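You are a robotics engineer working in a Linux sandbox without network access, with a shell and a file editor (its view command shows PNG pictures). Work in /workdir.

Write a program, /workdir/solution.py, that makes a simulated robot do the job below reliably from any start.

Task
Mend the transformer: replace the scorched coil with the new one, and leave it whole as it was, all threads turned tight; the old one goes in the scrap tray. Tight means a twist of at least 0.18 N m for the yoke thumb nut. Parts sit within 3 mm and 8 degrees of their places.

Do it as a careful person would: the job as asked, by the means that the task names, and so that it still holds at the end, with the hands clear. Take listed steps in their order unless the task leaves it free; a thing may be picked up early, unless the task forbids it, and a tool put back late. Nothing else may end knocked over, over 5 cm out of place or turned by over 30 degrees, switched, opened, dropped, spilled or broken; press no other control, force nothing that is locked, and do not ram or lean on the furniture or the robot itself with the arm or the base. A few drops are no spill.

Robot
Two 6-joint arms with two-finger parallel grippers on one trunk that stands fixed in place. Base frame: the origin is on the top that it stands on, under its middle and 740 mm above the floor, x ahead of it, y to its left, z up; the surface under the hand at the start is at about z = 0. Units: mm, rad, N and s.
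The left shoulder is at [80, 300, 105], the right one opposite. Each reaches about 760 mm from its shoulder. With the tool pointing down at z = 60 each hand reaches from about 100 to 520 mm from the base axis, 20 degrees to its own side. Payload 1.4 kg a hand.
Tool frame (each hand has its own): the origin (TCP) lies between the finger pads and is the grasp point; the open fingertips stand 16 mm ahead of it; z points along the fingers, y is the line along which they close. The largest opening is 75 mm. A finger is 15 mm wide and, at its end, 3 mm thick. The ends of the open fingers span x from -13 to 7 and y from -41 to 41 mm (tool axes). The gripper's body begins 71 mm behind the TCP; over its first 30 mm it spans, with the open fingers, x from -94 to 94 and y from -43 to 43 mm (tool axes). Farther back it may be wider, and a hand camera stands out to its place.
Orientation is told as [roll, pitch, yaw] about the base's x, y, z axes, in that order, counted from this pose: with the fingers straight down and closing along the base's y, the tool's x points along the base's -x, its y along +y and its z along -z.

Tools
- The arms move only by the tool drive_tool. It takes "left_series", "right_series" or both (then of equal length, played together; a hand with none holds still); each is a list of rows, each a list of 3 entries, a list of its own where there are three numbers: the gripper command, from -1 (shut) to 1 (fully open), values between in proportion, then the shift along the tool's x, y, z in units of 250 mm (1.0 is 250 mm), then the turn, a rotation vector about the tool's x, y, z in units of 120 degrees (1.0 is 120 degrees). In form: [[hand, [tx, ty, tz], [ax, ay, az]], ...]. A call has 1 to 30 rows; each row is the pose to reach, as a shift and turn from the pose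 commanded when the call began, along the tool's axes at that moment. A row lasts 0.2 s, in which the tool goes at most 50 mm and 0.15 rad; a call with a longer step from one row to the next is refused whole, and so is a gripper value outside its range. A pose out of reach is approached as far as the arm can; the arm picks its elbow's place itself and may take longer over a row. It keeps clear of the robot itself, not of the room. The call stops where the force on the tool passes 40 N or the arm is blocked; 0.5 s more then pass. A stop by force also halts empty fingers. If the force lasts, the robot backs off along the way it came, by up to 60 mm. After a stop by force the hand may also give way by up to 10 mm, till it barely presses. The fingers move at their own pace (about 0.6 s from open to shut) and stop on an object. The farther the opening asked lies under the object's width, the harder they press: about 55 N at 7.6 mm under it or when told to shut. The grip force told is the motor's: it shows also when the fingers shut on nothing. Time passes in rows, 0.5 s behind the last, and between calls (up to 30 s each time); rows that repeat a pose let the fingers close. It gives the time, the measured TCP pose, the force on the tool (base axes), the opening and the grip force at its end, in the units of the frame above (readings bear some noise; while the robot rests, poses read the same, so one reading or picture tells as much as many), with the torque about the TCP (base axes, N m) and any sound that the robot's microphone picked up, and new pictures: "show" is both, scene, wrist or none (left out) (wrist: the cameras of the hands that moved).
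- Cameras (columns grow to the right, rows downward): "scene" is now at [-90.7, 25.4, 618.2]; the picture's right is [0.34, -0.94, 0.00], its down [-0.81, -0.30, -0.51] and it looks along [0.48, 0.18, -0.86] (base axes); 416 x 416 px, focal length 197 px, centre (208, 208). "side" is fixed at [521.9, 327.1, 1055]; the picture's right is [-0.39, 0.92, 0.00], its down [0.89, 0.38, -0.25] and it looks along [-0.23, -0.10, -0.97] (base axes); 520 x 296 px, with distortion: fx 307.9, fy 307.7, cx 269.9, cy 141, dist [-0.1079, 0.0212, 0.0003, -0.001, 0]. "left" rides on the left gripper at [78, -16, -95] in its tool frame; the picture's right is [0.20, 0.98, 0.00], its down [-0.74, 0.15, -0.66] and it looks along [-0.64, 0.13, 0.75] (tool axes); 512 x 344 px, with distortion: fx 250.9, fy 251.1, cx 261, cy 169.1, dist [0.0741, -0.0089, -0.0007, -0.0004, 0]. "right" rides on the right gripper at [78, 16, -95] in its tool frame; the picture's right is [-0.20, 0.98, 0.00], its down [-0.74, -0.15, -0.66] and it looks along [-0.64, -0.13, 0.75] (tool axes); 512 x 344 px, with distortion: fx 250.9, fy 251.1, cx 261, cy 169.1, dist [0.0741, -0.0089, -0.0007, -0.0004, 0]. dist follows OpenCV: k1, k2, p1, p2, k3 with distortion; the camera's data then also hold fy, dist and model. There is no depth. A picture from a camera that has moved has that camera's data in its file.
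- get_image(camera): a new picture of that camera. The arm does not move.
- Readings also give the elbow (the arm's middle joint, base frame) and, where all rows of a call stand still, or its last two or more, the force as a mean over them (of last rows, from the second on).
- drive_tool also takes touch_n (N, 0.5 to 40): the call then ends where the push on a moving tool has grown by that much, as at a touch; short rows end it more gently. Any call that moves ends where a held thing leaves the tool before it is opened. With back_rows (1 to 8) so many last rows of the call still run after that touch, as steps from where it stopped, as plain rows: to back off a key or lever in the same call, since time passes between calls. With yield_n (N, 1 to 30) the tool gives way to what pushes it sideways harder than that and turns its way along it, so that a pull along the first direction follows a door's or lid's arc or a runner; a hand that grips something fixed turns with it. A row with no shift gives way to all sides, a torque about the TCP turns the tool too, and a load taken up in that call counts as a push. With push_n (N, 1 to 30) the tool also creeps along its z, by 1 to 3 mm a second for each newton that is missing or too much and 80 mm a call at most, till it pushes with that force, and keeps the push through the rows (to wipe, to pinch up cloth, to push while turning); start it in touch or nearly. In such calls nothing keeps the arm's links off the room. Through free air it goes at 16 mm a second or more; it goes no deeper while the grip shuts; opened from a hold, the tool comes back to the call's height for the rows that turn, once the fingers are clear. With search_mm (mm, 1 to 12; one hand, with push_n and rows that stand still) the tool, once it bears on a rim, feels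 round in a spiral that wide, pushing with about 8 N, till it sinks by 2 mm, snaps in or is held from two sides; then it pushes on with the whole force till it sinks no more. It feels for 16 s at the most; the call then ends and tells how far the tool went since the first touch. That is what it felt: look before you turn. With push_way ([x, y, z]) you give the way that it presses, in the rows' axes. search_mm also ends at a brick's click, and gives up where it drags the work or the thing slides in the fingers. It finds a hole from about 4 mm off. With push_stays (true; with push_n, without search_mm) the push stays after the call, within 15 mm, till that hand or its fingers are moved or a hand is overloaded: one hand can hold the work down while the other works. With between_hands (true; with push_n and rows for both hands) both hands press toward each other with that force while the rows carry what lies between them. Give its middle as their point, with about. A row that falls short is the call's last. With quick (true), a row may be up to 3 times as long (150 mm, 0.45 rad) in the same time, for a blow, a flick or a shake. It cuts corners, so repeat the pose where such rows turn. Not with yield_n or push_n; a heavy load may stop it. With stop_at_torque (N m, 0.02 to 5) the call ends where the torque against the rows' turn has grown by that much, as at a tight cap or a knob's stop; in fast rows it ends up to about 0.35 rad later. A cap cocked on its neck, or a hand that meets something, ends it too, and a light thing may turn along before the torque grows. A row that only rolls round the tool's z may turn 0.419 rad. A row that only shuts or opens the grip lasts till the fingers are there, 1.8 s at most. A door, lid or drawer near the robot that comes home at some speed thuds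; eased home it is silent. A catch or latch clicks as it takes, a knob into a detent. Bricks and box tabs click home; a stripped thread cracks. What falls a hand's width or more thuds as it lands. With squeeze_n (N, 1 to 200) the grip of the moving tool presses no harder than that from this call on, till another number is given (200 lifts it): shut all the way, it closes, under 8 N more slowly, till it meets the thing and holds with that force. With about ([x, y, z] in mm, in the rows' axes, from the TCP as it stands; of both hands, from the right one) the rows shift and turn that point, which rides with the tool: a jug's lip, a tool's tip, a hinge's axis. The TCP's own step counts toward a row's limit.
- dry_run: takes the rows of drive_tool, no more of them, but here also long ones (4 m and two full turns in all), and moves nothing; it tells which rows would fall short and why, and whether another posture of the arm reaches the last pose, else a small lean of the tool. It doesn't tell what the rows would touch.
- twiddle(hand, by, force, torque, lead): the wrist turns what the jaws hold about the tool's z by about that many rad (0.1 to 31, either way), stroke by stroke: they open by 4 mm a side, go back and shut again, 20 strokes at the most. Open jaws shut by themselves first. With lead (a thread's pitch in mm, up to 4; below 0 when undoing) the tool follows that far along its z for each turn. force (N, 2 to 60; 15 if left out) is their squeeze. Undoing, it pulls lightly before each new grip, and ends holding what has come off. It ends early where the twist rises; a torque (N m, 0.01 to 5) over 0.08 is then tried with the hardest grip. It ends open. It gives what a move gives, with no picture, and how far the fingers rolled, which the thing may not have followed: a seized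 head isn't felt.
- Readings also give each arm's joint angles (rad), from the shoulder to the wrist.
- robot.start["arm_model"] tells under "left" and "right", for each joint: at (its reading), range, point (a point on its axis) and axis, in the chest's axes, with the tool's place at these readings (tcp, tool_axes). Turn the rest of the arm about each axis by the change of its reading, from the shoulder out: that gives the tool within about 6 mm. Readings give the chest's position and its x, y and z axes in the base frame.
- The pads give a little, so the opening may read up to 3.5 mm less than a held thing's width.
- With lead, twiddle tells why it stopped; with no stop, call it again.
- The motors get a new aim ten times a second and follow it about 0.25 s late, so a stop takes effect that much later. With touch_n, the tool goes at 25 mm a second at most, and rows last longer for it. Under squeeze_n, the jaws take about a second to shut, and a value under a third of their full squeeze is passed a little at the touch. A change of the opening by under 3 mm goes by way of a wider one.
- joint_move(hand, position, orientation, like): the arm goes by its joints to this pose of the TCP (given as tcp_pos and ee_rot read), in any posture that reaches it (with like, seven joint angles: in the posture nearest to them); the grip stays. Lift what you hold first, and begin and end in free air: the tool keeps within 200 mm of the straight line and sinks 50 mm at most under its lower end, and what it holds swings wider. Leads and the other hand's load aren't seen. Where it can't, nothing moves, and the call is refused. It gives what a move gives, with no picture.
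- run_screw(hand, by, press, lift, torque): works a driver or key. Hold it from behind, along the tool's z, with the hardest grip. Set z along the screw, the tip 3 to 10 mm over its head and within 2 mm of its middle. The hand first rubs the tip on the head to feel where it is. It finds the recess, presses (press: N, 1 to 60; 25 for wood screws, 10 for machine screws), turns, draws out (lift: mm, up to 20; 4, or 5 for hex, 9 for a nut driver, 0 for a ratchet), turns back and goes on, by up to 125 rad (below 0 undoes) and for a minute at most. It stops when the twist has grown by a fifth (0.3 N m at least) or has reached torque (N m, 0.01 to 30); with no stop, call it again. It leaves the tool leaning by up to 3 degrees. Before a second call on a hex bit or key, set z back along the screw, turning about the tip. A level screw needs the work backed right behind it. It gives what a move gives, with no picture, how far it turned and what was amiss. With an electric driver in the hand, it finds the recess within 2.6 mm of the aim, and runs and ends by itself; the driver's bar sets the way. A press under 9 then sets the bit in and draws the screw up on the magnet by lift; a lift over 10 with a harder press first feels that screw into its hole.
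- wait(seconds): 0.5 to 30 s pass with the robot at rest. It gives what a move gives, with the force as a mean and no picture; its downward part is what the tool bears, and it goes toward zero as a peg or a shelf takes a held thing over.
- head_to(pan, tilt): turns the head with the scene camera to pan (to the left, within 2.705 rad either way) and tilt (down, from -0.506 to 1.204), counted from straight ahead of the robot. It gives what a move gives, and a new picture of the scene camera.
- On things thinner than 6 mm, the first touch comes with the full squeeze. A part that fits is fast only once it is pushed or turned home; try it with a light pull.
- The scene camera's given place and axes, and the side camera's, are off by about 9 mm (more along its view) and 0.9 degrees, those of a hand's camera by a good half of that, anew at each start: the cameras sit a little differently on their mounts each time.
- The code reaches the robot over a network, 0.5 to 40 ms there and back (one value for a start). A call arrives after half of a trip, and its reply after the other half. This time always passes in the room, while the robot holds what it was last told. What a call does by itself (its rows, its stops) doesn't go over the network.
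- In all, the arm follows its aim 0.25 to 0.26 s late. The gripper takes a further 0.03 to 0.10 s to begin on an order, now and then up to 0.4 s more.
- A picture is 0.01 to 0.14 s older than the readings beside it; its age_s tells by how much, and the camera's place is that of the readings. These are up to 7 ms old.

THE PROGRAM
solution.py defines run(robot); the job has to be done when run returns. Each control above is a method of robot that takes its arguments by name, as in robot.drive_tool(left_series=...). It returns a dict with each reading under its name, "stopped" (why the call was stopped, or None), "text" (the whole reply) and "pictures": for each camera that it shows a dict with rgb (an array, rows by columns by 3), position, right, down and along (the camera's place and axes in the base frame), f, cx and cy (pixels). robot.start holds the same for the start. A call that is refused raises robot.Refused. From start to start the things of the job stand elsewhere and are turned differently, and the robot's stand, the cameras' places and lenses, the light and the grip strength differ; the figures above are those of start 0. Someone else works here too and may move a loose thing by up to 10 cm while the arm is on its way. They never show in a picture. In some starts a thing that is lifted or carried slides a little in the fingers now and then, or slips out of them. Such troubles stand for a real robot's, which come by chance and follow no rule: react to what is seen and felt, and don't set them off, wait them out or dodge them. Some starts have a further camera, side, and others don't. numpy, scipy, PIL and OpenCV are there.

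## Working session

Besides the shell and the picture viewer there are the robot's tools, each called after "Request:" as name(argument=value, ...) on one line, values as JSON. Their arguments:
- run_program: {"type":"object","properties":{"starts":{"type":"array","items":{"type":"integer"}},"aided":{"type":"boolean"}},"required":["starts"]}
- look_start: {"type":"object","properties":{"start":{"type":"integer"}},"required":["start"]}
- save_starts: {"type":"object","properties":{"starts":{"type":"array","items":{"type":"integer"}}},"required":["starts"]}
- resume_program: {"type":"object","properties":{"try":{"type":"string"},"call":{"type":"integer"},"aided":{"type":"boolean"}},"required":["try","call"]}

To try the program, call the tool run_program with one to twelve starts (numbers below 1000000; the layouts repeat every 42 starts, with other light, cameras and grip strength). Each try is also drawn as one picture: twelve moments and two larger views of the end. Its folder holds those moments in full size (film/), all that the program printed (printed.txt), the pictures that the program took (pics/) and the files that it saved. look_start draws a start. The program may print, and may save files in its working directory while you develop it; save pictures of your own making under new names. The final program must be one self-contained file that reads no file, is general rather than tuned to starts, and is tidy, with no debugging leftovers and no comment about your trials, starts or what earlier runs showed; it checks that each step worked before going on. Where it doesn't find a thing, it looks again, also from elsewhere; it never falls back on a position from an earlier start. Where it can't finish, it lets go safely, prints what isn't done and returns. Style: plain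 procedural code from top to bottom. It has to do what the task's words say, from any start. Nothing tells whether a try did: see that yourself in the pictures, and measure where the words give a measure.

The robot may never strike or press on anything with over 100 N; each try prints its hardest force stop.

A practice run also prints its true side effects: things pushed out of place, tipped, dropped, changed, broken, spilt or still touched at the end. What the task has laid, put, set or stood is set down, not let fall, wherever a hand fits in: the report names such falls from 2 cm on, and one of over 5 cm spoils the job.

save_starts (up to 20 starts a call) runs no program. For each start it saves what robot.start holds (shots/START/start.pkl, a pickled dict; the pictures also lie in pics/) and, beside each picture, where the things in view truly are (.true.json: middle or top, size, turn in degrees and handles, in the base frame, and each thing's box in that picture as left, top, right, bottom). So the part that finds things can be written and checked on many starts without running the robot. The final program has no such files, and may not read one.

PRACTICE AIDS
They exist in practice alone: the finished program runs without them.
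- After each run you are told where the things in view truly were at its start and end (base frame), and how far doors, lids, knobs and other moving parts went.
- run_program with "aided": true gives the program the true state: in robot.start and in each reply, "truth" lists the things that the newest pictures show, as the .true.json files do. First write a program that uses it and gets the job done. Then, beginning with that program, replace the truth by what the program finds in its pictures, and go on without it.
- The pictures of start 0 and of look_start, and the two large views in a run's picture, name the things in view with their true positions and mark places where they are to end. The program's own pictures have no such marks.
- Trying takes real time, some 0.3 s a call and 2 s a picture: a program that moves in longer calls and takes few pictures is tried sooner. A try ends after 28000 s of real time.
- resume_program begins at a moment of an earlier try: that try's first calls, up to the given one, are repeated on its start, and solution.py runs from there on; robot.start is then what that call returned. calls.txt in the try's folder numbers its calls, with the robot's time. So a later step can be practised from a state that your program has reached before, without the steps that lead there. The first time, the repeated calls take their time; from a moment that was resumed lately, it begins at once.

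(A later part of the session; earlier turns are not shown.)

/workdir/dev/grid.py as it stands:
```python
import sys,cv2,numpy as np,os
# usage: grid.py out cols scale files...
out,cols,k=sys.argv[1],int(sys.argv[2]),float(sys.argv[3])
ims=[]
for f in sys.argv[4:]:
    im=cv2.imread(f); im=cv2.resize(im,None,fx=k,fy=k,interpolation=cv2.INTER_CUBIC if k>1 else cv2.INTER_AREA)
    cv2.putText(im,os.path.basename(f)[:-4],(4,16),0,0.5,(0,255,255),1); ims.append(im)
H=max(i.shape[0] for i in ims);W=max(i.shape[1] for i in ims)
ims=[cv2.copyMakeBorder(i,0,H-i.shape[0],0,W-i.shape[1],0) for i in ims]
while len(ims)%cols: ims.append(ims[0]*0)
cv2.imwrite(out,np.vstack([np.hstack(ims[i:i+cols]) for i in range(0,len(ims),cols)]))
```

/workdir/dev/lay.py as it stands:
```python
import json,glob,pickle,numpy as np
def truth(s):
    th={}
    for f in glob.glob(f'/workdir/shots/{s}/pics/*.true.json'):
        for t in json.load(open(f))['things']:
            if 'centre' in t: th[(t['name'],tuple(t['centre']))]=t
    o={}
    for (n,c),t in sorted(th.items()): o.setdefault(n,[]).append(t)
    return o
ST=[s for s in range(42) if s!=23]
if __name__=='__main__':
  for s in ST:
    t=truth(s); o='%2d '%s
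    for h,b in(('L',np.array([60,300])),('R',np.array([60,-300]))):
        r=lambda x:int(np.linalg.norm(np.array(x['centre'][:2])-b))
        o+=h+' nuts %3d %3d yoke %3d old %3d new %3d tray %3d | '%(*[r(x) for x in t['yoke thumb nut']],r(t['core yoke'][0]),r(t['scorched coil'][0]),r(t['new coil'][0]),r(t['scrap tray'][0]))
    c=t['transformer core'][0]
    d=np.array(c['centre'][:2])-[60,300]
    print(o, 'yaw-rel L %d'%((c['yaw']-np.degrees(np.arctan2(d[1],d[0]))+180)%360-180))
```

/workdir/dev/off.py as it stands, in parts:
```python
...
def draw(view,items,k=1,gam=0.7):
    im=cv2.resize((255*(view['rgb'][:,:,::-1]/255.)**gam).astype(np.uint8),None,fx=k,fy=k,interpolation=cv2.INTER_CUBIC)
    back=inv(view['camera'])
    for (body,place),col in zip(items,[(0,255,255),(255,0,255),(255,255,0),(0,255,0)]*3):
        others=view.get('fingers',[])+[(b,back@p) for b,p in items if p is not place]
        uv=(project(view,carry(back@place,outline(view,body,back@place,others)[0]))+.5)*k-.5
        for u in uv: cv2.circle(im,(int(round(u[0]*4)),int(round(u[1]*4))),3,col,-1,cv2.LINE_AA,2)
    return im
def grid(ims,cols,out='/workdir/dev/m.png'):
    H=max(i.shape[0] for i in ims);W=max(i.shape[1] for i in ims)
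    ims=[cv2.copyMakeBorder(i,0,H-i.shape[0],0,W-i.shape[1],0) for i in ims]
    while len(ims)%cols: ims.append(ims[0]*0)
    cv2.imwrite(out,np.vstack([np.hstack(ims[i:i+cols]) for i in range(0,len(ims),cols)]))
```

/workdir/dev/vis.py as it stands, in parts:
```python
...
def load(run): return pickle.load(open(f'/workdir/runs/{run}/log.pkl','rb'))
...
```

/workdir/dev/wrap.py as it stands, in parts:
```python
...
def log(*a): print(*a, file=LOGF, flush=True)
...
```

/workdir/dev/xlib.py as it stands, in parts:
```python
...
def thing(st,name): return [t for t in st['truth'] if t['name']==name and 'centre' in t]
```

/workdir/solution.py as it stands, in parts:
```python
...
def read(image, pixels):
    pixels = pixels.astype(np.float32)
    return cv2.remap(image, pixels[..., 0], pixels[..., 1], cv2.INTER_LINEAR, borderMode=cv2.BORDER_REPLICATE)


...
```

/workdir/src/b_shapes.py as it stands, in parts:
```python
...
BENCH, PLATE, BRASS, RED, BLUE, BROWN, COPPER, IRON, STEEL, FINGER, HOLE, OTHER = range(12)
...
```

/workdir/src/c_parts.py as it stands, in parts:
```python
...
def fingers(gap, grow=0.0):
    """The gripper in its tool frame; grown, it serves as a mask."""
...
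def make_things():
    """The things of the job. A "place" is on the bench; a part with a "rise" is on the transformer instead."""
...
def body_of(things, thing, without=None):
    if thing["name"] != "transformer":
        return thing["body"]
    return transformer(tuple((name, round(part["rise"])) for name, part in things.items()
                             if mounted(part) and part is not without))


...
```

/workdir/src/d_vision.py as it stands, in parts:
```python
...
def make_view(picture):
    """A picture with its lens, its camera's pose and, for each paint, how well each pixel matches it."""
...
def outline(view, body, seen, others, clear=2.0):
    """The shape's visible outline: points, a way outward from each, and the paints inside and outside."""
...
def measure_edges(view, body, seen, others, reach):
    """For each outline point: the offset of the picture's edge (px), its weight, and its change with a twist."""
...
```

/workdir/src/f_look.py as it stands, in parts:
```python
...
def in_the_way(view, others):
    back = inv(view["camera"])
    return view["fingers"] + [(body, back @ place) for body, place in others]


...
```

View /workdir/runs/019_start3/film.png

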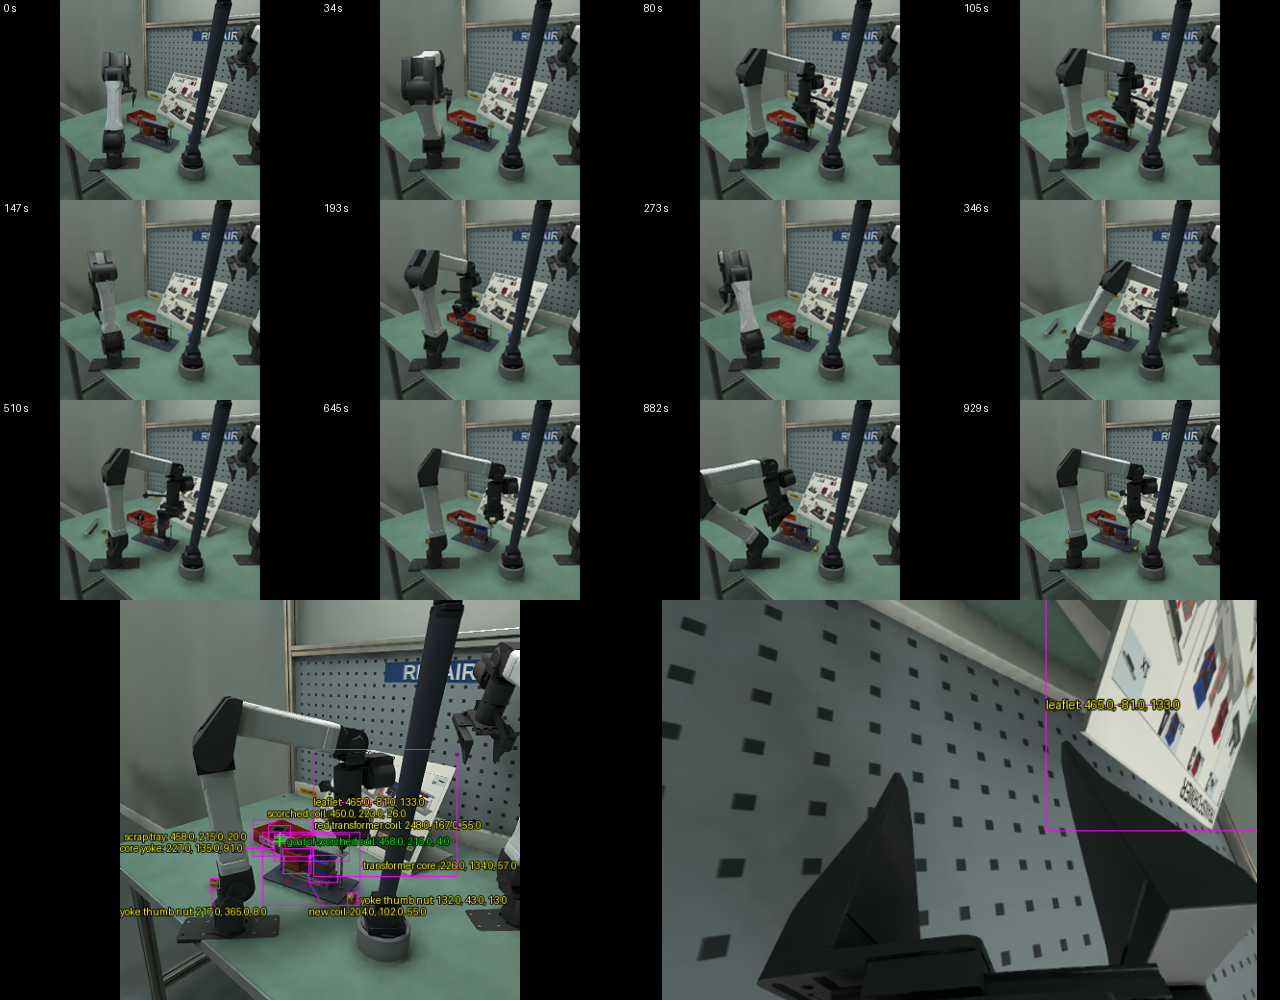

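```bash
cd /workdir && cat > dev/t1.py <<'E'
import pickle
L=pickle.load(open('runs/019_start3/log.pkl','rb'))
for e in L:
    if 'search_mm' in e['kw']:
        print(e['n'], [l for l in e['r']['text'].split('\n') if l and not l.startswith(('left_', 'right_', 'chest', 'head', 'clock', 'left joints', 'right joints'))])
print([e['r']['text'] for e in L if e['n']==159][0])
print([k for k in L[158]['r'].keys()])
E
python3 dev/t1.py; grep -v "^#\|   spot" runs/019_start3/log.txt | cut -c1-150 | sed 's/ \[ *[-0-9. ]*\]$//' | sed -n '169,400p' | grep -v "  watch\|  load"
```

```text
159 ['the left tool went since the first touch: [0.5, -0.2, -0.2]']
168 ['the left tool went since the first touch: [1.0, -0.2, 0.4]']
177 ['the left tool went since the first touch: [0.1, -0.5, -0.7]']
186 ['the left tool went since the first touch: [1.0, 0.1, 0.0]']
208 ['the left tool went since the first touch: [0.0, -0.6, 0.7]', 'stops so far: 1, the hardest at 41 N']
217 ['the left tool went since the first touch: [-0.5, 3.1, -45.5]', 'stops so far: 1, the hardest at 41 N', 'stopped in row 3 (left hand): it sank and bears again, or is held from two sides; the commanded pose is now the measured one']
242 ['the left tool went since the first touch: [0.4, 0.4, -4.5]', 'stops so far: 1, the hardest at 41 N']
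253 ['the left tool went since the first touch: [-4.6, 2.4, -3.7]', 'stops so far: 1, the hardest at 41 N']
279 ['the left tool went since the first touch: [0.6, 0.1, 0.2]', 'stops so far: 1, the hardest at 41 N']
288 ['the left tool went since the first touch: [0.6, -0.3, -0.1]', 'stops so far: 1, the hardest at 41 N']
297 ['the left tool went since the first touch: [0.2, -0.2, 0.0]', 'stops so far: 1, the hardest at 41 N']
306 ['the left tool went since the first touch: [0.2, -0.2, -0.2]', 'stops so far: 1, the hardest at 41 N']
clock: 376.9
left_tcp_pos: [210.2, 97.9, 120.0]
left_ee_rot: [0.012, 0.014, -2.194]
left_contact_force: [-0.3, 2.1, 5.3]
left_mean force: [-0.66, -0.57, 6.61]
left_torque: [0.03, 0.19, 0.06]
left_finger_gap: 49.7
left_grasp_force: 50.9
left_joint angles: [1.101, -0.019, 0.0, 1.866, 1.29, 1.59, -1.094]
left_elbow: [67.1, 286.2, 368.9]
right_tcp_pos: [307.4, -296.6, 293.4]
right_ee_rot: [0.007, -0.499, 0.0]
right_contact_force: [0.0, -0.4, -0.5]
right_mean force: [0.05, -0.04, -0.02]
right_torque: [0.0, 0.0, 0.04]
right_finger_gap: 75.0
right_grasp_force: 0.1
right_joint angles: [0.01, -0.168, 0.0, 1.29, 1.518, 1.567, 0.009]
right_elbow: [36.1, -300.0, 365.1]
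left joints allow a turn about the tool's z of: [0.873, -3.316]
the left tool went since the first touch: [0.5, -0.2, -0.2]
chest position: [0.0, -0.1, 105.0]
chest axes: [[1.0, 0.0, 0.0], [0.0, 1.0, 0.0], [0.0, 0.0, 1.0]]
['stopped', 'text', 'clock', 'left_tcp_pos', 'left_ee_rot', 'left_contact_force', 'left_mean force', 'left_torque', 'left_finger_gap', 'left_grasp_force', 'left_joint angles', 'left_elbow', 'right_tcp_pos', 'right_ee_rot', 'right_contact_force', 'right_mean force', 'right_torque', 'right_finger_gap', 'right_grasp_force', 'right_joint angles', 'right_elbow', "left joints allow a turn about the tool's z of", 'the left tool went since the first touch', 'chest position', 'chest axes', 'truth', 'pictures']
grasp yoke transformer 9.74 yaw 3.14 tilt 0.4
     on thing [1.6 -2.7 133.2 | 4.8 -2.7 0.6]
     on thing [1.3 1.1 100.8 | -0.5 -0.6 0.4]
     on thing [-0.1 0.3 95.8 | -0.5 -0.3 0.0]
     on thing [-0.2 2.1 93.4 | 1.0 1.2 -0.1]
SEARCH
     on thing [-0.3 2.6 87.5 | 1.3 -0.1 1.3]
     on thing [1.4 4.5 88.8 | 1.6 -5.2 -0.0]
     on thing [1.6 4.7 93.4 | -0.5 -4.9 -0.1]
     on thing [1.6 5.2 95.2 | -0.2 -4.5 -0.4]
     on thing [1.1 5.9 88.6 | 0.2 -4.2 -0.6]
SEARCH
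     on thing [-0.2 1.8 85.0 | 3.2 1.3 2.0]
     on thing [0.1 1.4 78.7 | 2.8 -0.6 0.8]
CHECKPOINT 259 next step 7
real 1371
STEP bring ('first nut', 'transformer')
grasp first nut transformer 5.79 yaw 3.14 tilt 0.0
     on thing [90.5 3.2 125.9 | 3.1 1.9 120.4]
     on thing [91.7 3.4 114.8 | 2.1 0.1 120.4]
     on thing [91.7 3.4 114.8 | 1.1 -1.2 120.3]
     on thing [91.6 3.6 114.7 | 0.1 -2.9 120.1]
SEARCH
     on thing [91.3 4.6 114.9 | 1.0 -4.9 120.1]
     on thing [90.9 -6.7 115.4 | 0.4 0.2 120.0]
     on thing [91.3 -5.7 115.5 | 0.2 0.2 119.9]
     on thing [90.8 -4.6 115.6 | -1.0 -1.9 120.3]
SEARCH
     on thing [90.2 -3.4 115.9 | 0.7 -2.6 120.5]
     on thing [90.4 -14.4 119.6 | -0.2 0.8 120.3]
     on thing [88.4 -9.0 116.0 | -0.1 0.8 121.4]
     on thing [86.4 -9.4 112.4 | -0.0 -0.3 122.1]
SEARCH
     on thing [86.0 -9.0 112.4 | 1.4 0.3 122.0]
     on thing [91.1 -11.0 117.9 | 0.1 1.9 122.0]
     on thing [89.0 -9.3 114.1 | 0.1 1.3 122.5]
     on thing [86.6 -9.6 112.4 | 0.0 0.1 123.2]
SEARCH
     on thing [86.1 -9.0 112.5 | 1.9 -0.1 122.5]
SETBACK the first nut doesn't go on
STEP bring ('first nut', 'transformer')
     on thing [95.5 -11.4 133.5 | 1.0 -0.1 122.6]
     on thing [92.2 -10.9 114.1 | -0.1 1.7 122.9]
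     on thing [93.8 -9.8 114.5 | 0.0 1.2 123.0]
     on thing [95.7 -13.2 104.5 | -0.6 1.0 122.5]
     on thing [96.2 -12.3 103.7 | -1.3 0.0 121.6]
CHECKPOINT 325 next step 8
real 1820
STEP screw_down ('first nut',)
strokes (np.float64(0.0), np.float64(-0.8210490628299314), np.float64(2.878950937170069)) radius 268.40304252600697
SETBACK the fingers have missed the first nut
STEP screw_down ('first nut',)
strokes (np.float64(0.0), np.float64(-0.7670916812356159), np.float64(2.932908318764384)) radius 264.02941501141896
SETBACK the fingers have missed the first nut
STEP screw_down ('first nut',)
strokes (np.float64(0.0), np.float64(-0.8013097502499658), np.float64(2.898690249750034)) radius 267.47594101619165
SETBACK the fingers have missed the first nut
STEP screw_down ('first nut',)
strokes (np.float64(0.0), np.float64(-0.8043391184325943), np.float64(2.895660881567406)) radius 267.9903423228615
SETBACK the fingers have missed the first nut
STEP screw_down ('first nut',)
strokes (np.float64(0.0), np.float64(-0.8036671909434814), np.float64(2.896332809056519)) radius 268.44978327518294
SETBACK the fingers have missed the first nut
STEP screw_down ('first nut',)
strokes (np.float64(0.0), np.float64(-0.8037684501210922), np.float64(2.896231549878908)) radius 268.51740478013863
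SETBACK the fingers have missed the first nut
GAVE UP it went wrong six times
```

```bash
cd /workdir && ls runs/019_start3/o_1[5-6]* runs/019_start3/o_22* runs/019_start3/o_23* runs/019_start3/o_27* | tr '\n' ' '; python3 dev/grid.py /tmp/g.png 2 0.75 runs/019_start3/o_155_watch.jpg runs/019_start3/o_222_watch.jpg runs/019_start3/o_238_watch.jpg runs/019_start3/o_275_watch.jpg
```

```text
runs/019_start3/o_151_watch.jpg runs/019_start3/o_153_watch.jpg runs/019_start3/o_155_watch.jpg runs/019_start3/o_158_watch.jpg runs/019_start3/o_160_watch.jpg runs/019_start3/o_162_watch.jpg runs/019_start3/o_164_watch.jpg runs/019_start3/o_167_watch.jpg runs/019_start3/o_169_watch.jpg runs/019_start3/o_220_watch.jpg runs/019_start3/o_225_watch.jpg runs/019_start3/o_227_watch.jpg runs/019_start3/o_229_watch.jpg runs/019_start3/o_234_watch.jpg runs/019_start3/o_236_watch.jpg runs/019_start3/o_238_watch.jpg runs/019_start3/o_271_watch.jpg runs/019_start3/o_273_watch.jpg runs/019_start3/o_275_watch.jpg runs/019_start3/o_278_watch.jpg [ WARN:0@0.013] global loadsave.cpp:275 findDecoder imread_('runs/019_start3/o_222_watch.jpg'): can't open/read file: check file path/integrity
Traceback (most recent call last):
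  File "/workdir/dev/grid.py", line 6, in <module>
    im=cv2.imread(f); im=cv2.resize(im,None,fx=k,fy=k,interpolation=cv2.INTER_CUBIC if k>1 else cv2.INTER_AREA)
                         ~~~~~~~~~~^^^^^^^^^^^^^^^^^^^^^^^^^^^^^^^^^^^^^^^^^^^^^^^^^^^^^^^^^^^^^^^^^^^^^^^^^^^^
cv2.error: OpenCV(4.12.0) /io/opencv/modules/imgproc/src/resize.cpp:4208: error: (-215:Assertion failed) !ssize.empty() in function 'resize'
```

```bash
cd /workdir && python3 dev/grid.py /tmp/g.png 2 0.8 runs/019_start3/o_155_watch.jpg runs/019_start3/o_220_watch.jpg runs/019_start3/o_238_watch.jpg runs/019_start3/o_275_watch.jpg
```

```text
(no output)
```

View /tmp/g.png

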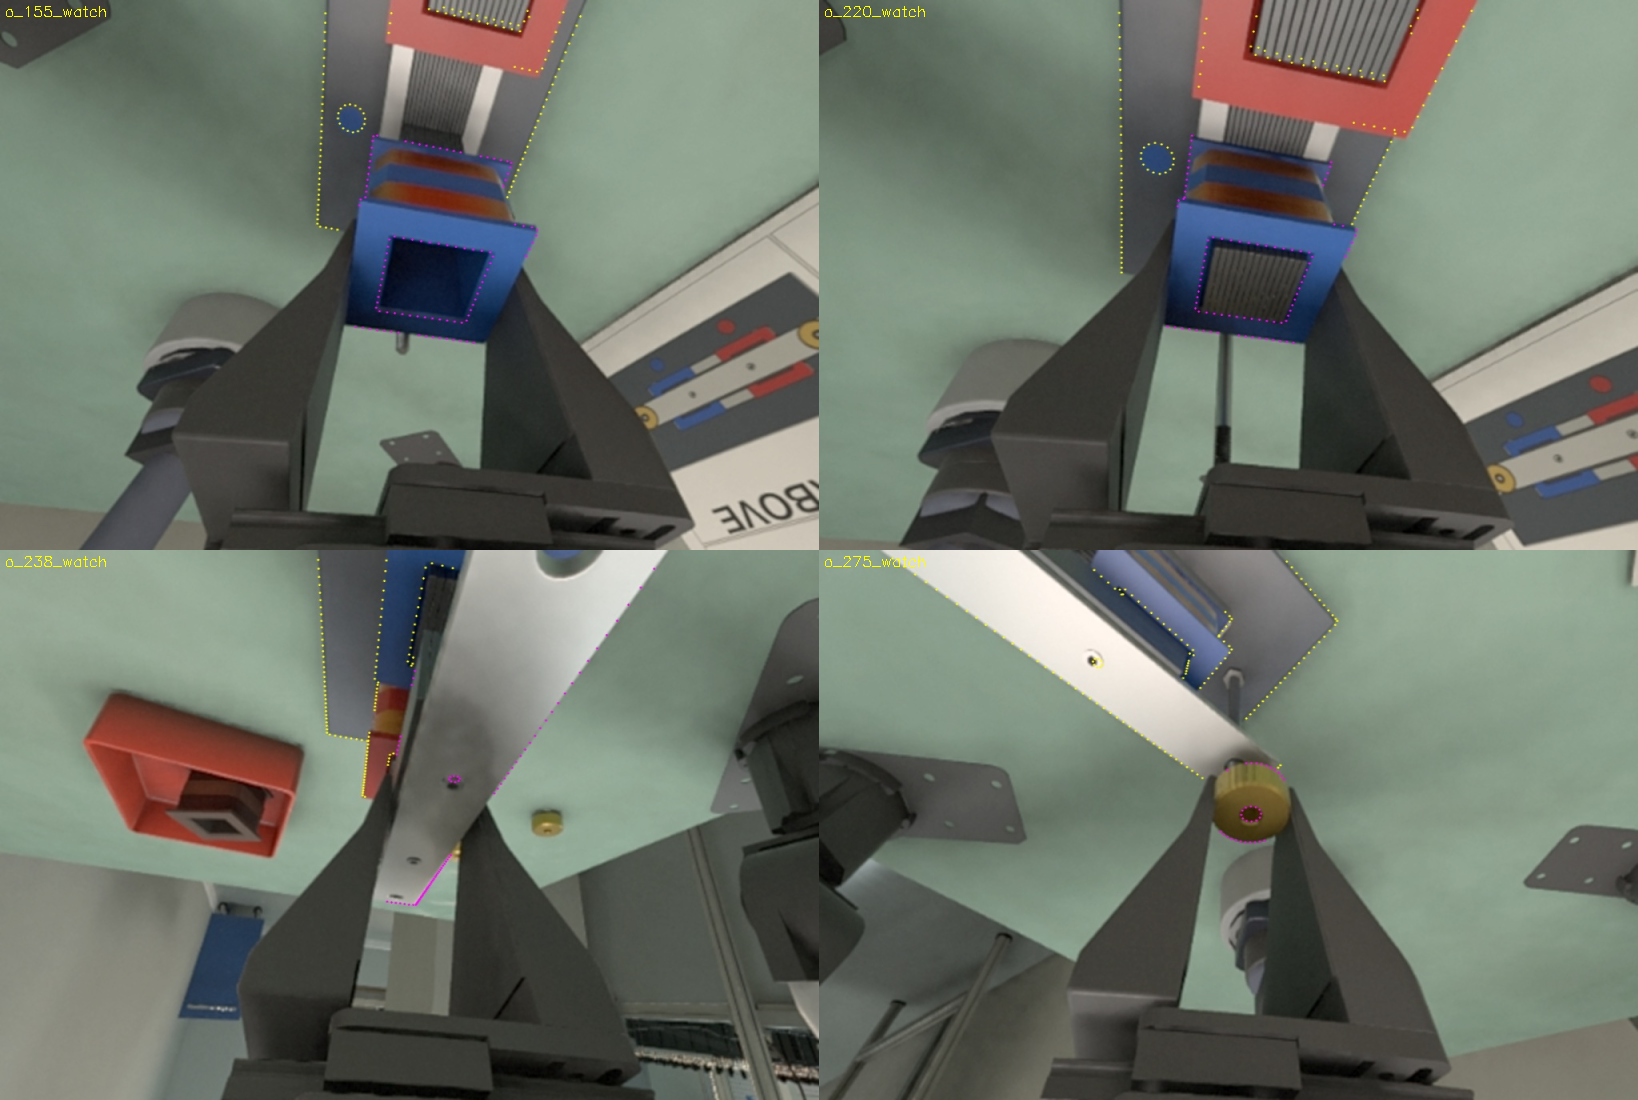

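```bash
cd /workdir && cat dev/off.py; cat > dev/t1.py <<'E'
import pickle
L=pickle.load(open('runs/019_start3/log.pkl','rb'))
for n in (18,155):
  for t in [e for e in L if e['n']==n][0]['r']['truth']: print(t)
p=[e for e in L if e['n']==155][0]['r']['pictures']['left']
print({k:v for k,v in p.items() if k!='rgb'})
E
python3 dev/t1.py
```

```text
import pickle,sys,time,glob,os,types
sys.path.insert(0,'/workdir/dev')
for f in sorted(glob.glob('/workdir/src/[a-h]_*.py')): exec(compile(open(f).read(),f,'exec'))
np.set_printoptions(precision=2,suppress=True,linewidth=200)
import lay
ST=lay.ST
def start_of(s): return pickle.load(open(f'/workdir/shots/{s}/start.pkl','rb'))
def arms_of(st):
    r=types.SimpleNamespace(start=st); return [make_arm(r,n) for n in('left','right')]
def tp(t): return flat(*t['centre'][:2],t['foot_top_z'][0],np.radians(t['yaw']))
def show(m): return '(%.1f %.1f %.1f | yaw %.1f lean %.1f)' % (*m[:3, 3], np.degrees(yaw_of(m)), np.degrees(lean_of(m)))
def six(v): return '[%.1f %.1f %.1f | %.1f %.1f %.1f]' % (*v[:3], *np.degrees(v[3:]))
def log(*a): pass
def overlay(*a): pass
def draw(view,items,k=1,gam=0.7):
    im=cv2.resize((255*(view['rgb'][:,:,::-1]/255.)**gam).astype(np.uint8),None,fx=k,fy=k,interpolation=cv2.INTER_CUBIC)
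    back=inv(view['camera'])
    for (body,place),col in zip(items,[(0,255,255),(255,0,255),(255,255,0),(0,255,0)]*3):
        others=view.get('fingers',[])+[(b,back@p) for b,p in items if p is not place]
        uv=(project(view,carry(back@place,outline(view,body,back@place,others)[0]))+.5)*k-.5
        for u in uv: cv2.circle(im,(int(round(u[0]*4)),int(round(u[1]*4))),3,col,-1,cv2.LINE_AA,2)
    return im
def grid(ims,cols,out='/workdir/dev/m.png'):
    H=max(i.shape[0] for i in ims);W=max(i.shape[1] for i in ims)
    ims=[cv2.copyMakeBorder(i,0,H-i.shape[0],0,W-i.shape[1],0) for i in ims]
    while len(ims)%cols: ims.append(ims[0]*0)
    cv2.imwrite(out,np.vstack([np.hstack(ims[i:i+cols]) for i in range(0,len(ims),cols)]))
{'name': 'transformer core', 'centre': [226.0, 134.0, 57.0], 'size': [220.0, 110.0, 114.0], 'yaw': -124.0, 'tilt': 0, 'foot_top_z': [0.0, 114.0]}
{'name': 'red transformer coil', 'centre': [248.0, 167.0, 55.0], 'size': [50.0, 50.0, 44.0], 'yaw': -124.0, 'tilt': 0, 'foot_top_z': [33.0, 77.0]}
{'name': 'new coil', 'centre': [205.0, -59.0, 22.0], 'size': [50.0, 50.0, 44.0], 'yaw': 130.0, 'tilt': 0, 'foot_top_z': [0.0, 44.0]}
{'name': 'core yoke', 'centre': [226.0, 134.0, 91.0], 'size': [200.0, 28.0, 24.0], 'yaw': -124.0, 'tilt': 0, 'foot_top_z': [79.0, 103.0]}
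{'name': 'yoke thumb nut', 'centre': [275.0, 207.0, 111.0], 'size': [26.0, 26.0, 16.0], 'yaw': -124.0, 'tilt': 0, 'foot_top_z': [103.0, 119.0]}
{'name': 'yoke thumb nut', 'centre': [177.0, 61.0, 111.0], 'size': [26.0, 26.0, 16.0], 'yaw': -124.0, 'tilt': 0, 'foot_top_z': [103.0, 119.0]}
{'name': 'scorched coil', 'centre': [204.0, 102.0, 55.0], 'size': [50.0, 50.0, 44.0], 'yaw': -124.0, 'tilt': 0, 'foot_top_z': [33.0, 77.0]}
{'name': 'scrap tray', 'top': [458.0, 215.0, 4.0], 'size': [140.0, 110.0], 'yaw': -138.0}
{'name': 'leaflet', 'centre': [465.0, -81.0, 133.0], 'size': [420.0, 193.0, 265.0], 'yaw': -145.0, 'tilt': 0, 'foot_top_z': [0.0, 265.0]}
{'name': 'scrap tray', 'centre': [458.0, 215.0, 20.0], 'size': [150.0, 120.0, 40.0], 'yaw': -138.0, 'tilt': 0, 'foot_top_z': [0.0, 40.0]}
{'name': 'transformer core', 'centre': [226.0, 134.0, 57.0], 'size': [220.0, 110.0, 114.0], 'yaw': -124.0, 'tilt': 0, 'foot_top_z': [0.0, 114.0]}
{'name': 'red transformer coil', 'centre': [248.0, 167.0, 55.0], 'size': [50.0, 50.0, 44.0], 'yaw': -124.0, 'tilt': 0, 'foot_top_z': [33.0, 77.0]}
{'name': 'new coil', 'centre': [205.0, 102.0, 104.0], 'size': [50.0, 50.0, 44.0], 'yaw': 146.0, 'tilt': 0, 'foot_top_z': [82.0, 126.0]}
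{'name': 'core yoke', 'centre': [360.0, 483.0, 12.0], 'size': [200.0, 28.0, 24.0], 'yaw': 177.0, 'tilt': 0, 'foot_top_z': [0.0, 24.0]}
{'name': 'yoke thumb nut', 'centre': [217.0, 365.0, 8.0], 'size': [26.0, 26.0, 16.0], 'yaw': -12.0, 'tilt': 0, 'foot_top_z': [0.0, 16.0]}
{'name': 'yoke thumb nut', 'centre': [313.0, 406.0, 8.0], 'size': [26.0, 26.0, 16.0], 'yaw': 17.0, 'tilt': 0, 'foot_top_z': [0.0, 16.0]}
{'name': 'scorched coil', 'centre': [450.0, 223.0, 26.0], 'size': [50.0, 50.0, 44.0], 'yaw': 71.0, 'tilt': 0, 'foot_top_z': [4.0, 48.0]}
{'name': 'scrap tray', 'top': [458.0, 215.0, 4.0], 'size': [140.0, 110.0], 'yaw': -138.0}
{'name': 'scrap tray', 'centre': [458.0, 215.0, 20.0], 'size': [150.0, 120.0, 40.0], 'yaw': -138.0, 'tilt': 0, 'foot_top_z': [0.0, 40.0]}
{'name': 'leaflet', 'centre': [465.0, -81.0, 133.0], 'size': [420.0, 193.0, 265.0], 'yaw': -145.0, 'tilt': 0, 'foot_top_z': [0.0, 265.0]}
{'position': array([242.5, 173.2, 219.9]), 'right': array([ 0.9176, -0.3977, -0.0012]), 'down': array([-0.3022, -0.6993,  0.6478]), 'along': array([-0.2585, -0.5941, -0.7618]), 'f': 250.9, 'cx': 261.0, 'cy': 169.1, 'fy': 251.1, 'dist': array([ 0.0741, -0.0089, -0.0007, -0.0004,  0.    ]), 'model': 'radial', 'age_s': 0.031}
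```

```bash
cd /workdir && cat > dev/replay.py <<'E'
"""replay RUN: feeds the logged replies to that run's program; records every watch -> /tmp/rp_RUN.pkl"""
import sys,pickle,os,time,types
run=sys.argv[1]; L=pickle.load(open(f'/workdir/runs/{run}/log.pkl','rb'))
s=int(run.split('start')[1]); st=pickle.load(open(f'/workdir/shots/{s}/start.pkl','rb'))
os.makedirs('/tmp/rp',exist_ok=True); os.chdir('/tmp/rp')
G={'__name__':'sol'}; exec(compile(open(f'/workdir/runs/{run}/solution.py').read(),'sol','exec'),G)
class End(BaseException): pass
class R:
    start=st; Refused=KeyError; i=0
    def __getattr__(s,name):
        def call(**kw):
            if R.i>=len(L): raise End
            R.i+=1; return L[R.i-1]['r']
        return call
REC=[]; G['overlay']=lambda *a,**k:None; G['save']=lambda *a:None
w0=G['watch']
def watch(things,arm,thing,doubt=1.0):
    t=time.process_time(); v=w0(things,arm,thing,doubt); ld=arm['load']
    REC.append(dict(n=L[R.i-1]['n'],view={k:(x.astype('uint8') if k=='rgb' else x) for k,x in v.items() if k not in('paint','fingers')},mount=arm['mount'],name=thing['name'],
        rises={n:t_.get('rise') for n,t_ in things.items()},places={n:t_['place'] for n,t_ in things.items()},load=ld and (ld['thing']['name'],ld['in_hand']),truth=L[R.i-1]['r'].get('truth'),cpu=time.process_time()-t))
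    return v
G['watch']=watch
t=time.process_time()
try: G['main'](G['Spy'](R()))
except End: pass
print('cpu',time.process_time()-t,'watch cpu',sum(r['cpu'] for r in REC),len(REC))
pickle.dump(REC,open(f'/tmp/rp_{run}.pkl','wb'))
E
(python3 dev/replay.py 019_start3 | tail -1) & python3 dev/replay.py 019_start0 | tail -1; wait
```

```text
cpu 82.025787537 watch cpu 22.309143889999973 36
cpu 122.53144831899999 watch cpu 61.754649011000154 112
```

```bash
cd /workdir && cat > dev/rec.py <<'E'
exec(open('/workdir/dev/off.py').read())
def load_rec(run): return pickle.load(open(f'/tmp/rp_{run}.pkl','rb'))
def scene(r):
    v=dict(r['view']); w=make_view(dict(rgb=v['rgb'],position=(0,0,0),right=(1,0,0),down=(0,1,0),along=(0,0,1),f=1,cx=0,cy=0)); v['paint'],v['rgb']=w['paint'],w['rgb']
    v['fingers']=[(fingers(round(v['gap']),1.5),inv(r['mount']))]
    th=make_things()
    for n in th:
        th[n]['place']=r['places'][n]
        if 'rise' in th[n]: th[n]['rise']=r['rises'][n]
    held=[(th[r['load'][0]]['body'],v['hand']@r['load'][1])] if r['load'] else []
    return v,th,held
E
cat > dev/t2.py <<'E'
exec(open('/workdir/dev/rec.py').read())
R=load_rec('019_start3'); ims=[]
for n in (155,220):
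    r=[r for r in R if r['n']==n][0]; v,th,held=scene(r); core=th['transformer']; body=body_of(th,core)
    seen=inv(v['camera'])@core['place']; oth=in_the_way(v,held)
    pts,out,inn,outr=outline(v,body,seen,oth); p,off,mer,ch=measure_edges(v,body,seen,oth,6)
    for key in sorted(set(zip(inn,outr,np.round(p[:,2])))):
        k=(inn==key[0])&(outr==key[1])&(np.round(p[:,2])==key[2]); print(n,key,k.sum(),off[k].round(1)[:14],mer[k].mean().round(2))
    im=draw(v,[(body,core['place'])]+held,4); ims.append(im[:700,600:1700])
    ims.append(cv2.resize(np.uint8(255*np.dstack([v['paint'][PLATE],v['paint'][IRON],v['paint'][RED]])),None,fx=4,fy=4)[:700,600:1700])
grid(ims,2)
E
python3 dev/t2.py
```

```text
155 (np.int64(1), np.int64(0), np.float64(8.0)) 64 [-0.1 -0.  -0.1 -0.2 -0.3  0.  -0.1 -0.1 -0.   0.1  0.1  0.2 -0.1 -0. ] 0.8
155 (np.int64(3), np.int64(1), np.float64(77.0)) 14 [ 1.5  1.5  1.8  3.5  3.7  3.6  3.5  0.   0.1  0.1  0.  -0.   0.  -0.1] 0.8
155 (np.int64(4), np.int64(1), np.float64(8.0)) 7 [-1.5 -1.7 -0.6 -0.9 -1.8 -1.6 -1.2] 0.64
155 (np.int64(4), np.int64(1), np.float64(9.0)) 9 [ 1.2  0.6  1.5  1.5  1.4  1.1  0.6 -0.1 -0.1] 0.65
155 (np.int64(7), np.int64(10), np.float64(79.0)) 12 [ 3.1  3.3  3.4  3.3  3.2  3.3  3.3  3.2  3.3  3.4 -1.  -1. ] 0.2
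155 (np.int64(10), np.int64(3), np.float64(77.0)) 13 [-0.3 -0.2 -0.   0.   0.1  0.1 -0.1 -0.  -0.1 -0.1  0.1  0.  -3.1] 0.8
220 (np.int64(1), np.int64(0), np.float64(8.0)) 49 [-0.4  0.1  0.   0.1 -0.  -0.  -0.1 -0.1 -0.2 -0.2 -0.1 -0.1 -0.1 -0.1] 0.81
220 (np.int64(3), np.int64(0), np.float64(77.0)) 11 [ 4.1  0.2  0.3  0.2  0.1  0.1 -0.  -0.1 -0.2 -0.3 -0.3] 0.97
220 (np.int64(3), np.int64(1), np.float64(77.0)) 11 [3.4 3.6 3.6 3.5 3.6 3.7 4.2 4.4 4.4 4.4 4.4] 0.87
220 (np.int64(4), np.int64(1), np.float64(8.0)) 7 [-0.3 -0.7 -1.1  0.1 -1.  -1.2 -1.2] 0.64
220 (np.int64(4), np.int64(1), np.float64(9.0)) 9 [ 0.8  1.   0.8  0.9  0.7  0.2 -0.1 -0.6  0.5] 0.65
220 (np.int64(7), np.int64(10), np.float64(78.0)) 1 [2.1] 0.21
220 (np.int64(7), np.int64(10), np.float64(79.0)) 13 [ 3.5  3.5  3.5  3.6  3.7  3.7  3.6  3.8  3.7  3.9  3.7 -1.4 -1.4] 0.2
220 (np.int64(10), np.int64(3), np.float64(77.0)) 17 [-2.7 -3.  -3.1 -0.2 -0.4 -0.1 -0.3 -0.1 -0.  -0.1  0.   0.1  0.2  0.1] 0.79
```

View /workdir/dev/m.png

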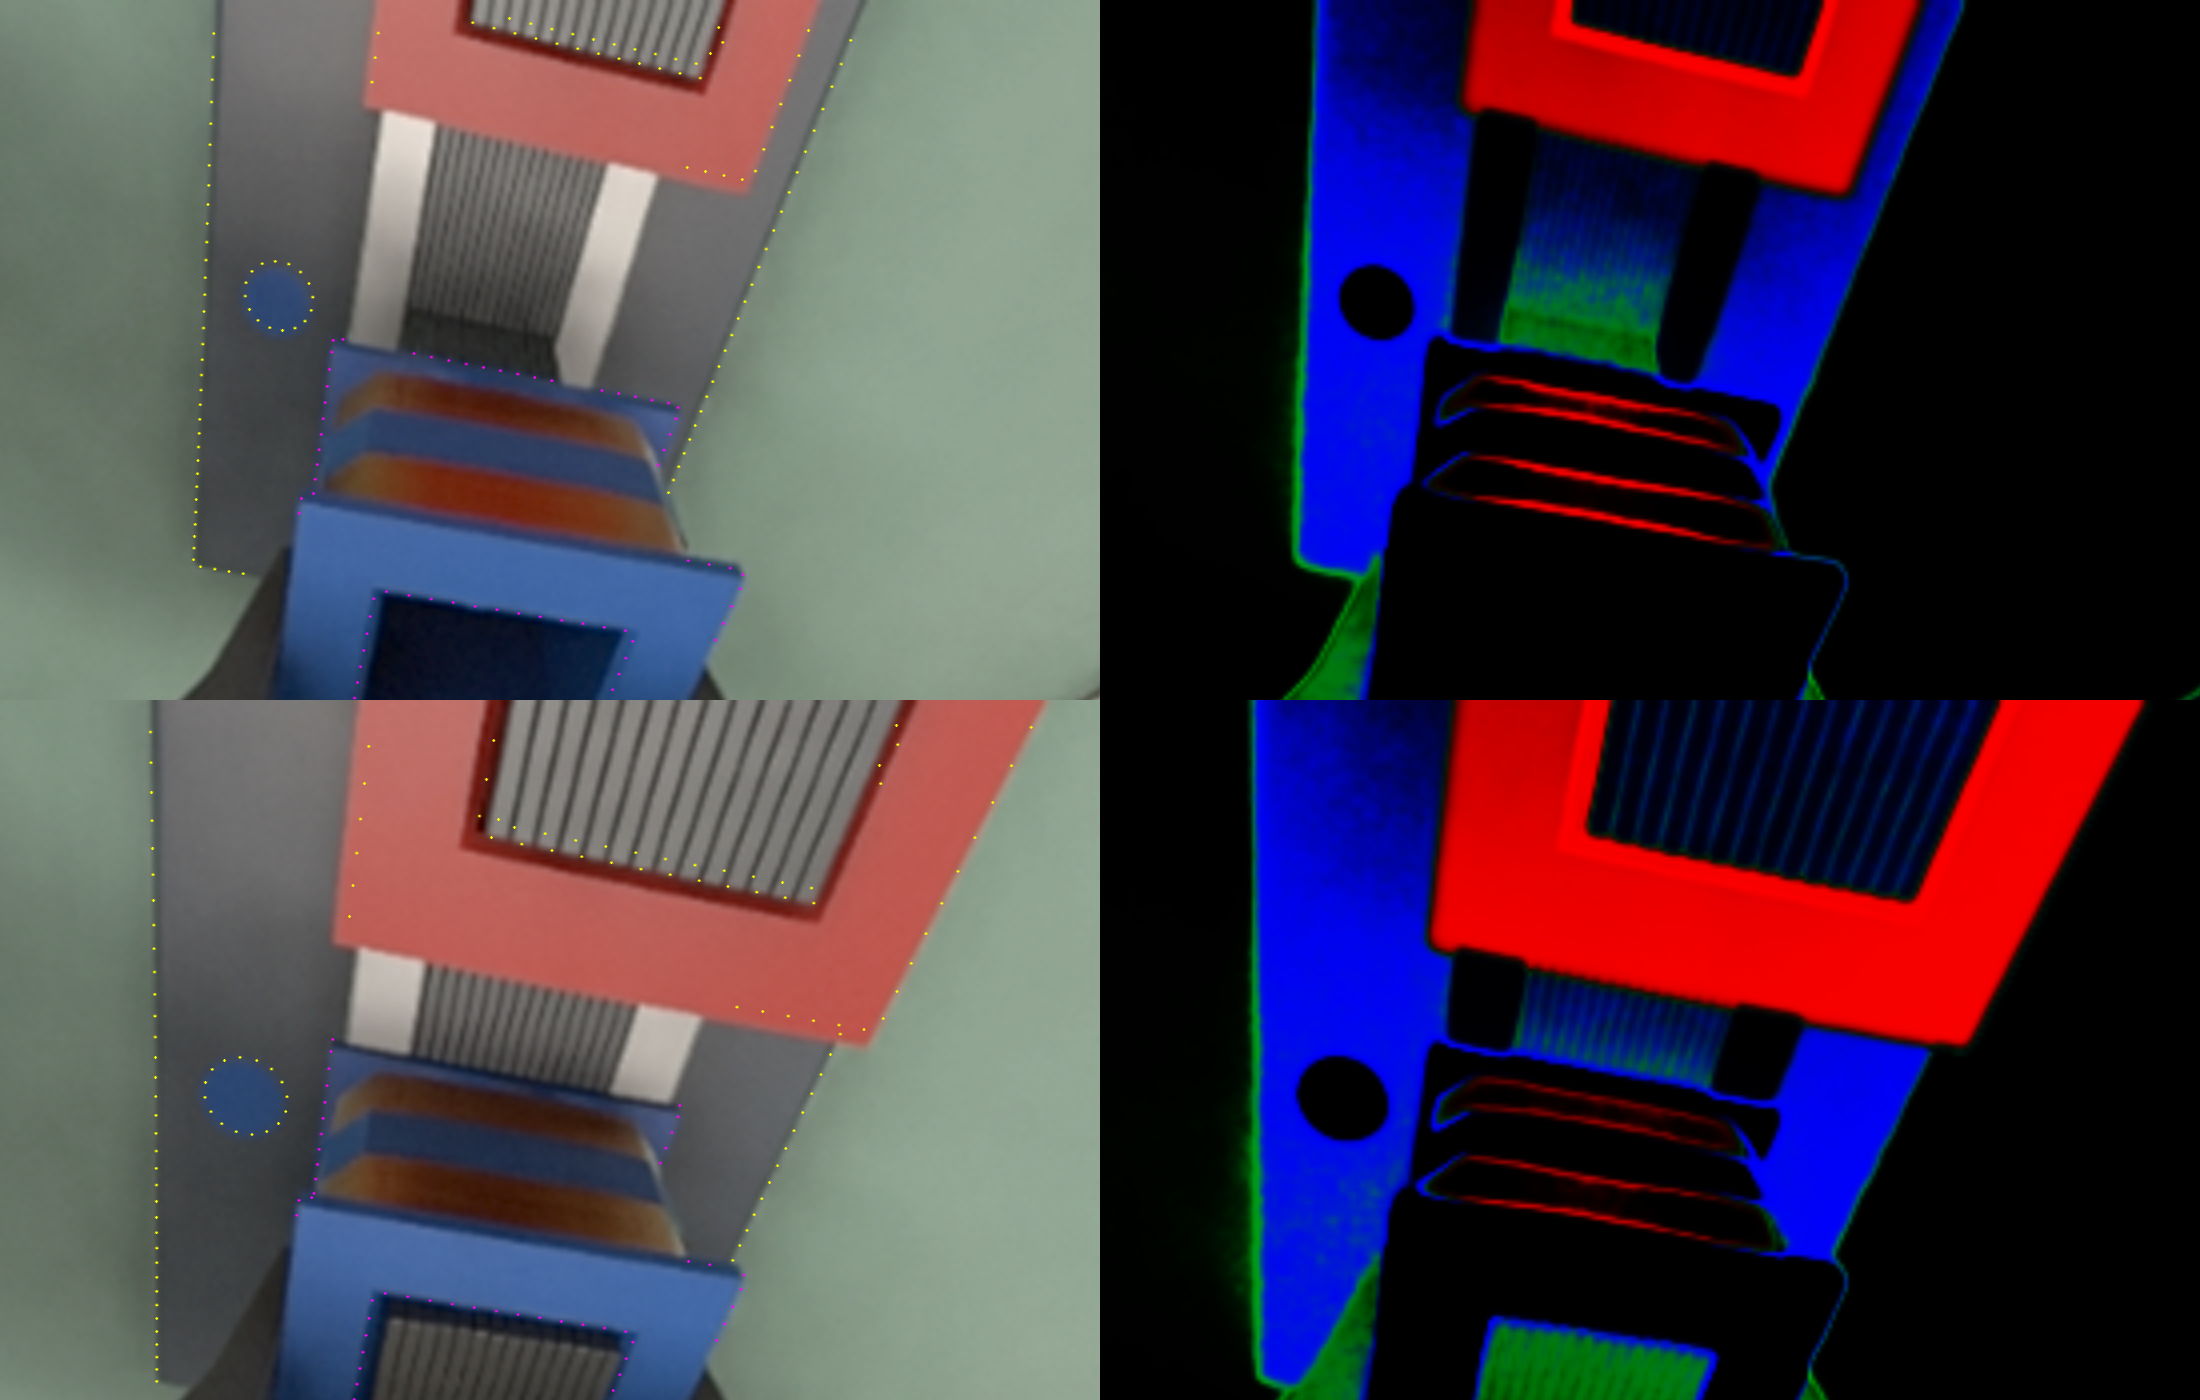

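```bash
cd /workdir && cat > dev/t2.py <<'E'
exec(open('/workdir/dev/rec.py').read())
ims=[]
for run,ns in (('019_start3',(26,47,68,89,267,275)),('019_start0',(26,47,89))):
  R=load_rec(run); print([r['n'] for r in R][:70])
  for n in ns:
    r=min(R,key=lambda r:abs(r['n']-n)); v,th,held=scene(r); core=th['transformer']; body=body_of(th,core) if r['name']=='transformer' else th[r['name']]['body']
    im=draw(v,[(body,th[r['name']]['place'])]+held,6); ims.append(im[110*6:205*6,215*6:325*6])
grid(ims,3)
E
python3 dev/t2.py
```

```text
[16, 18, 20, 22, 24, 26, 29, 38, 47, 64, 66, 68, 71, 80, 89, 106, 108, 110, 123, 125, 127, 133, 142, 144, 146, 151, 153, 155, 158, 160, 162, 164, 167, 169, 171, 173, 176, 178, 180, 182, 185, 187, 191, 193, 195, 200, 202, 204, 207, 209, 211, 213, 216, 218, 220, 225, 227, 229, 234, 236, 238, 241, 243, 245, 247, 249, 252, 254, 256, 261]Traceback (most recent call last):
  File "/workdir/dev/t2.py", line 7, in <module>
    im=draw(v,[(body,th[r['name']]['place'])]+held,6); ims.append(im[110*6:205*6,215*6:325*6])
  File "<string>", line 20, in draw
ValueError: matmul: Input operand 1 does not have enough dimensions (has 0, gufunc core with signature (n?,k),(k,m?)->(n?,m?) requires 1)
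```

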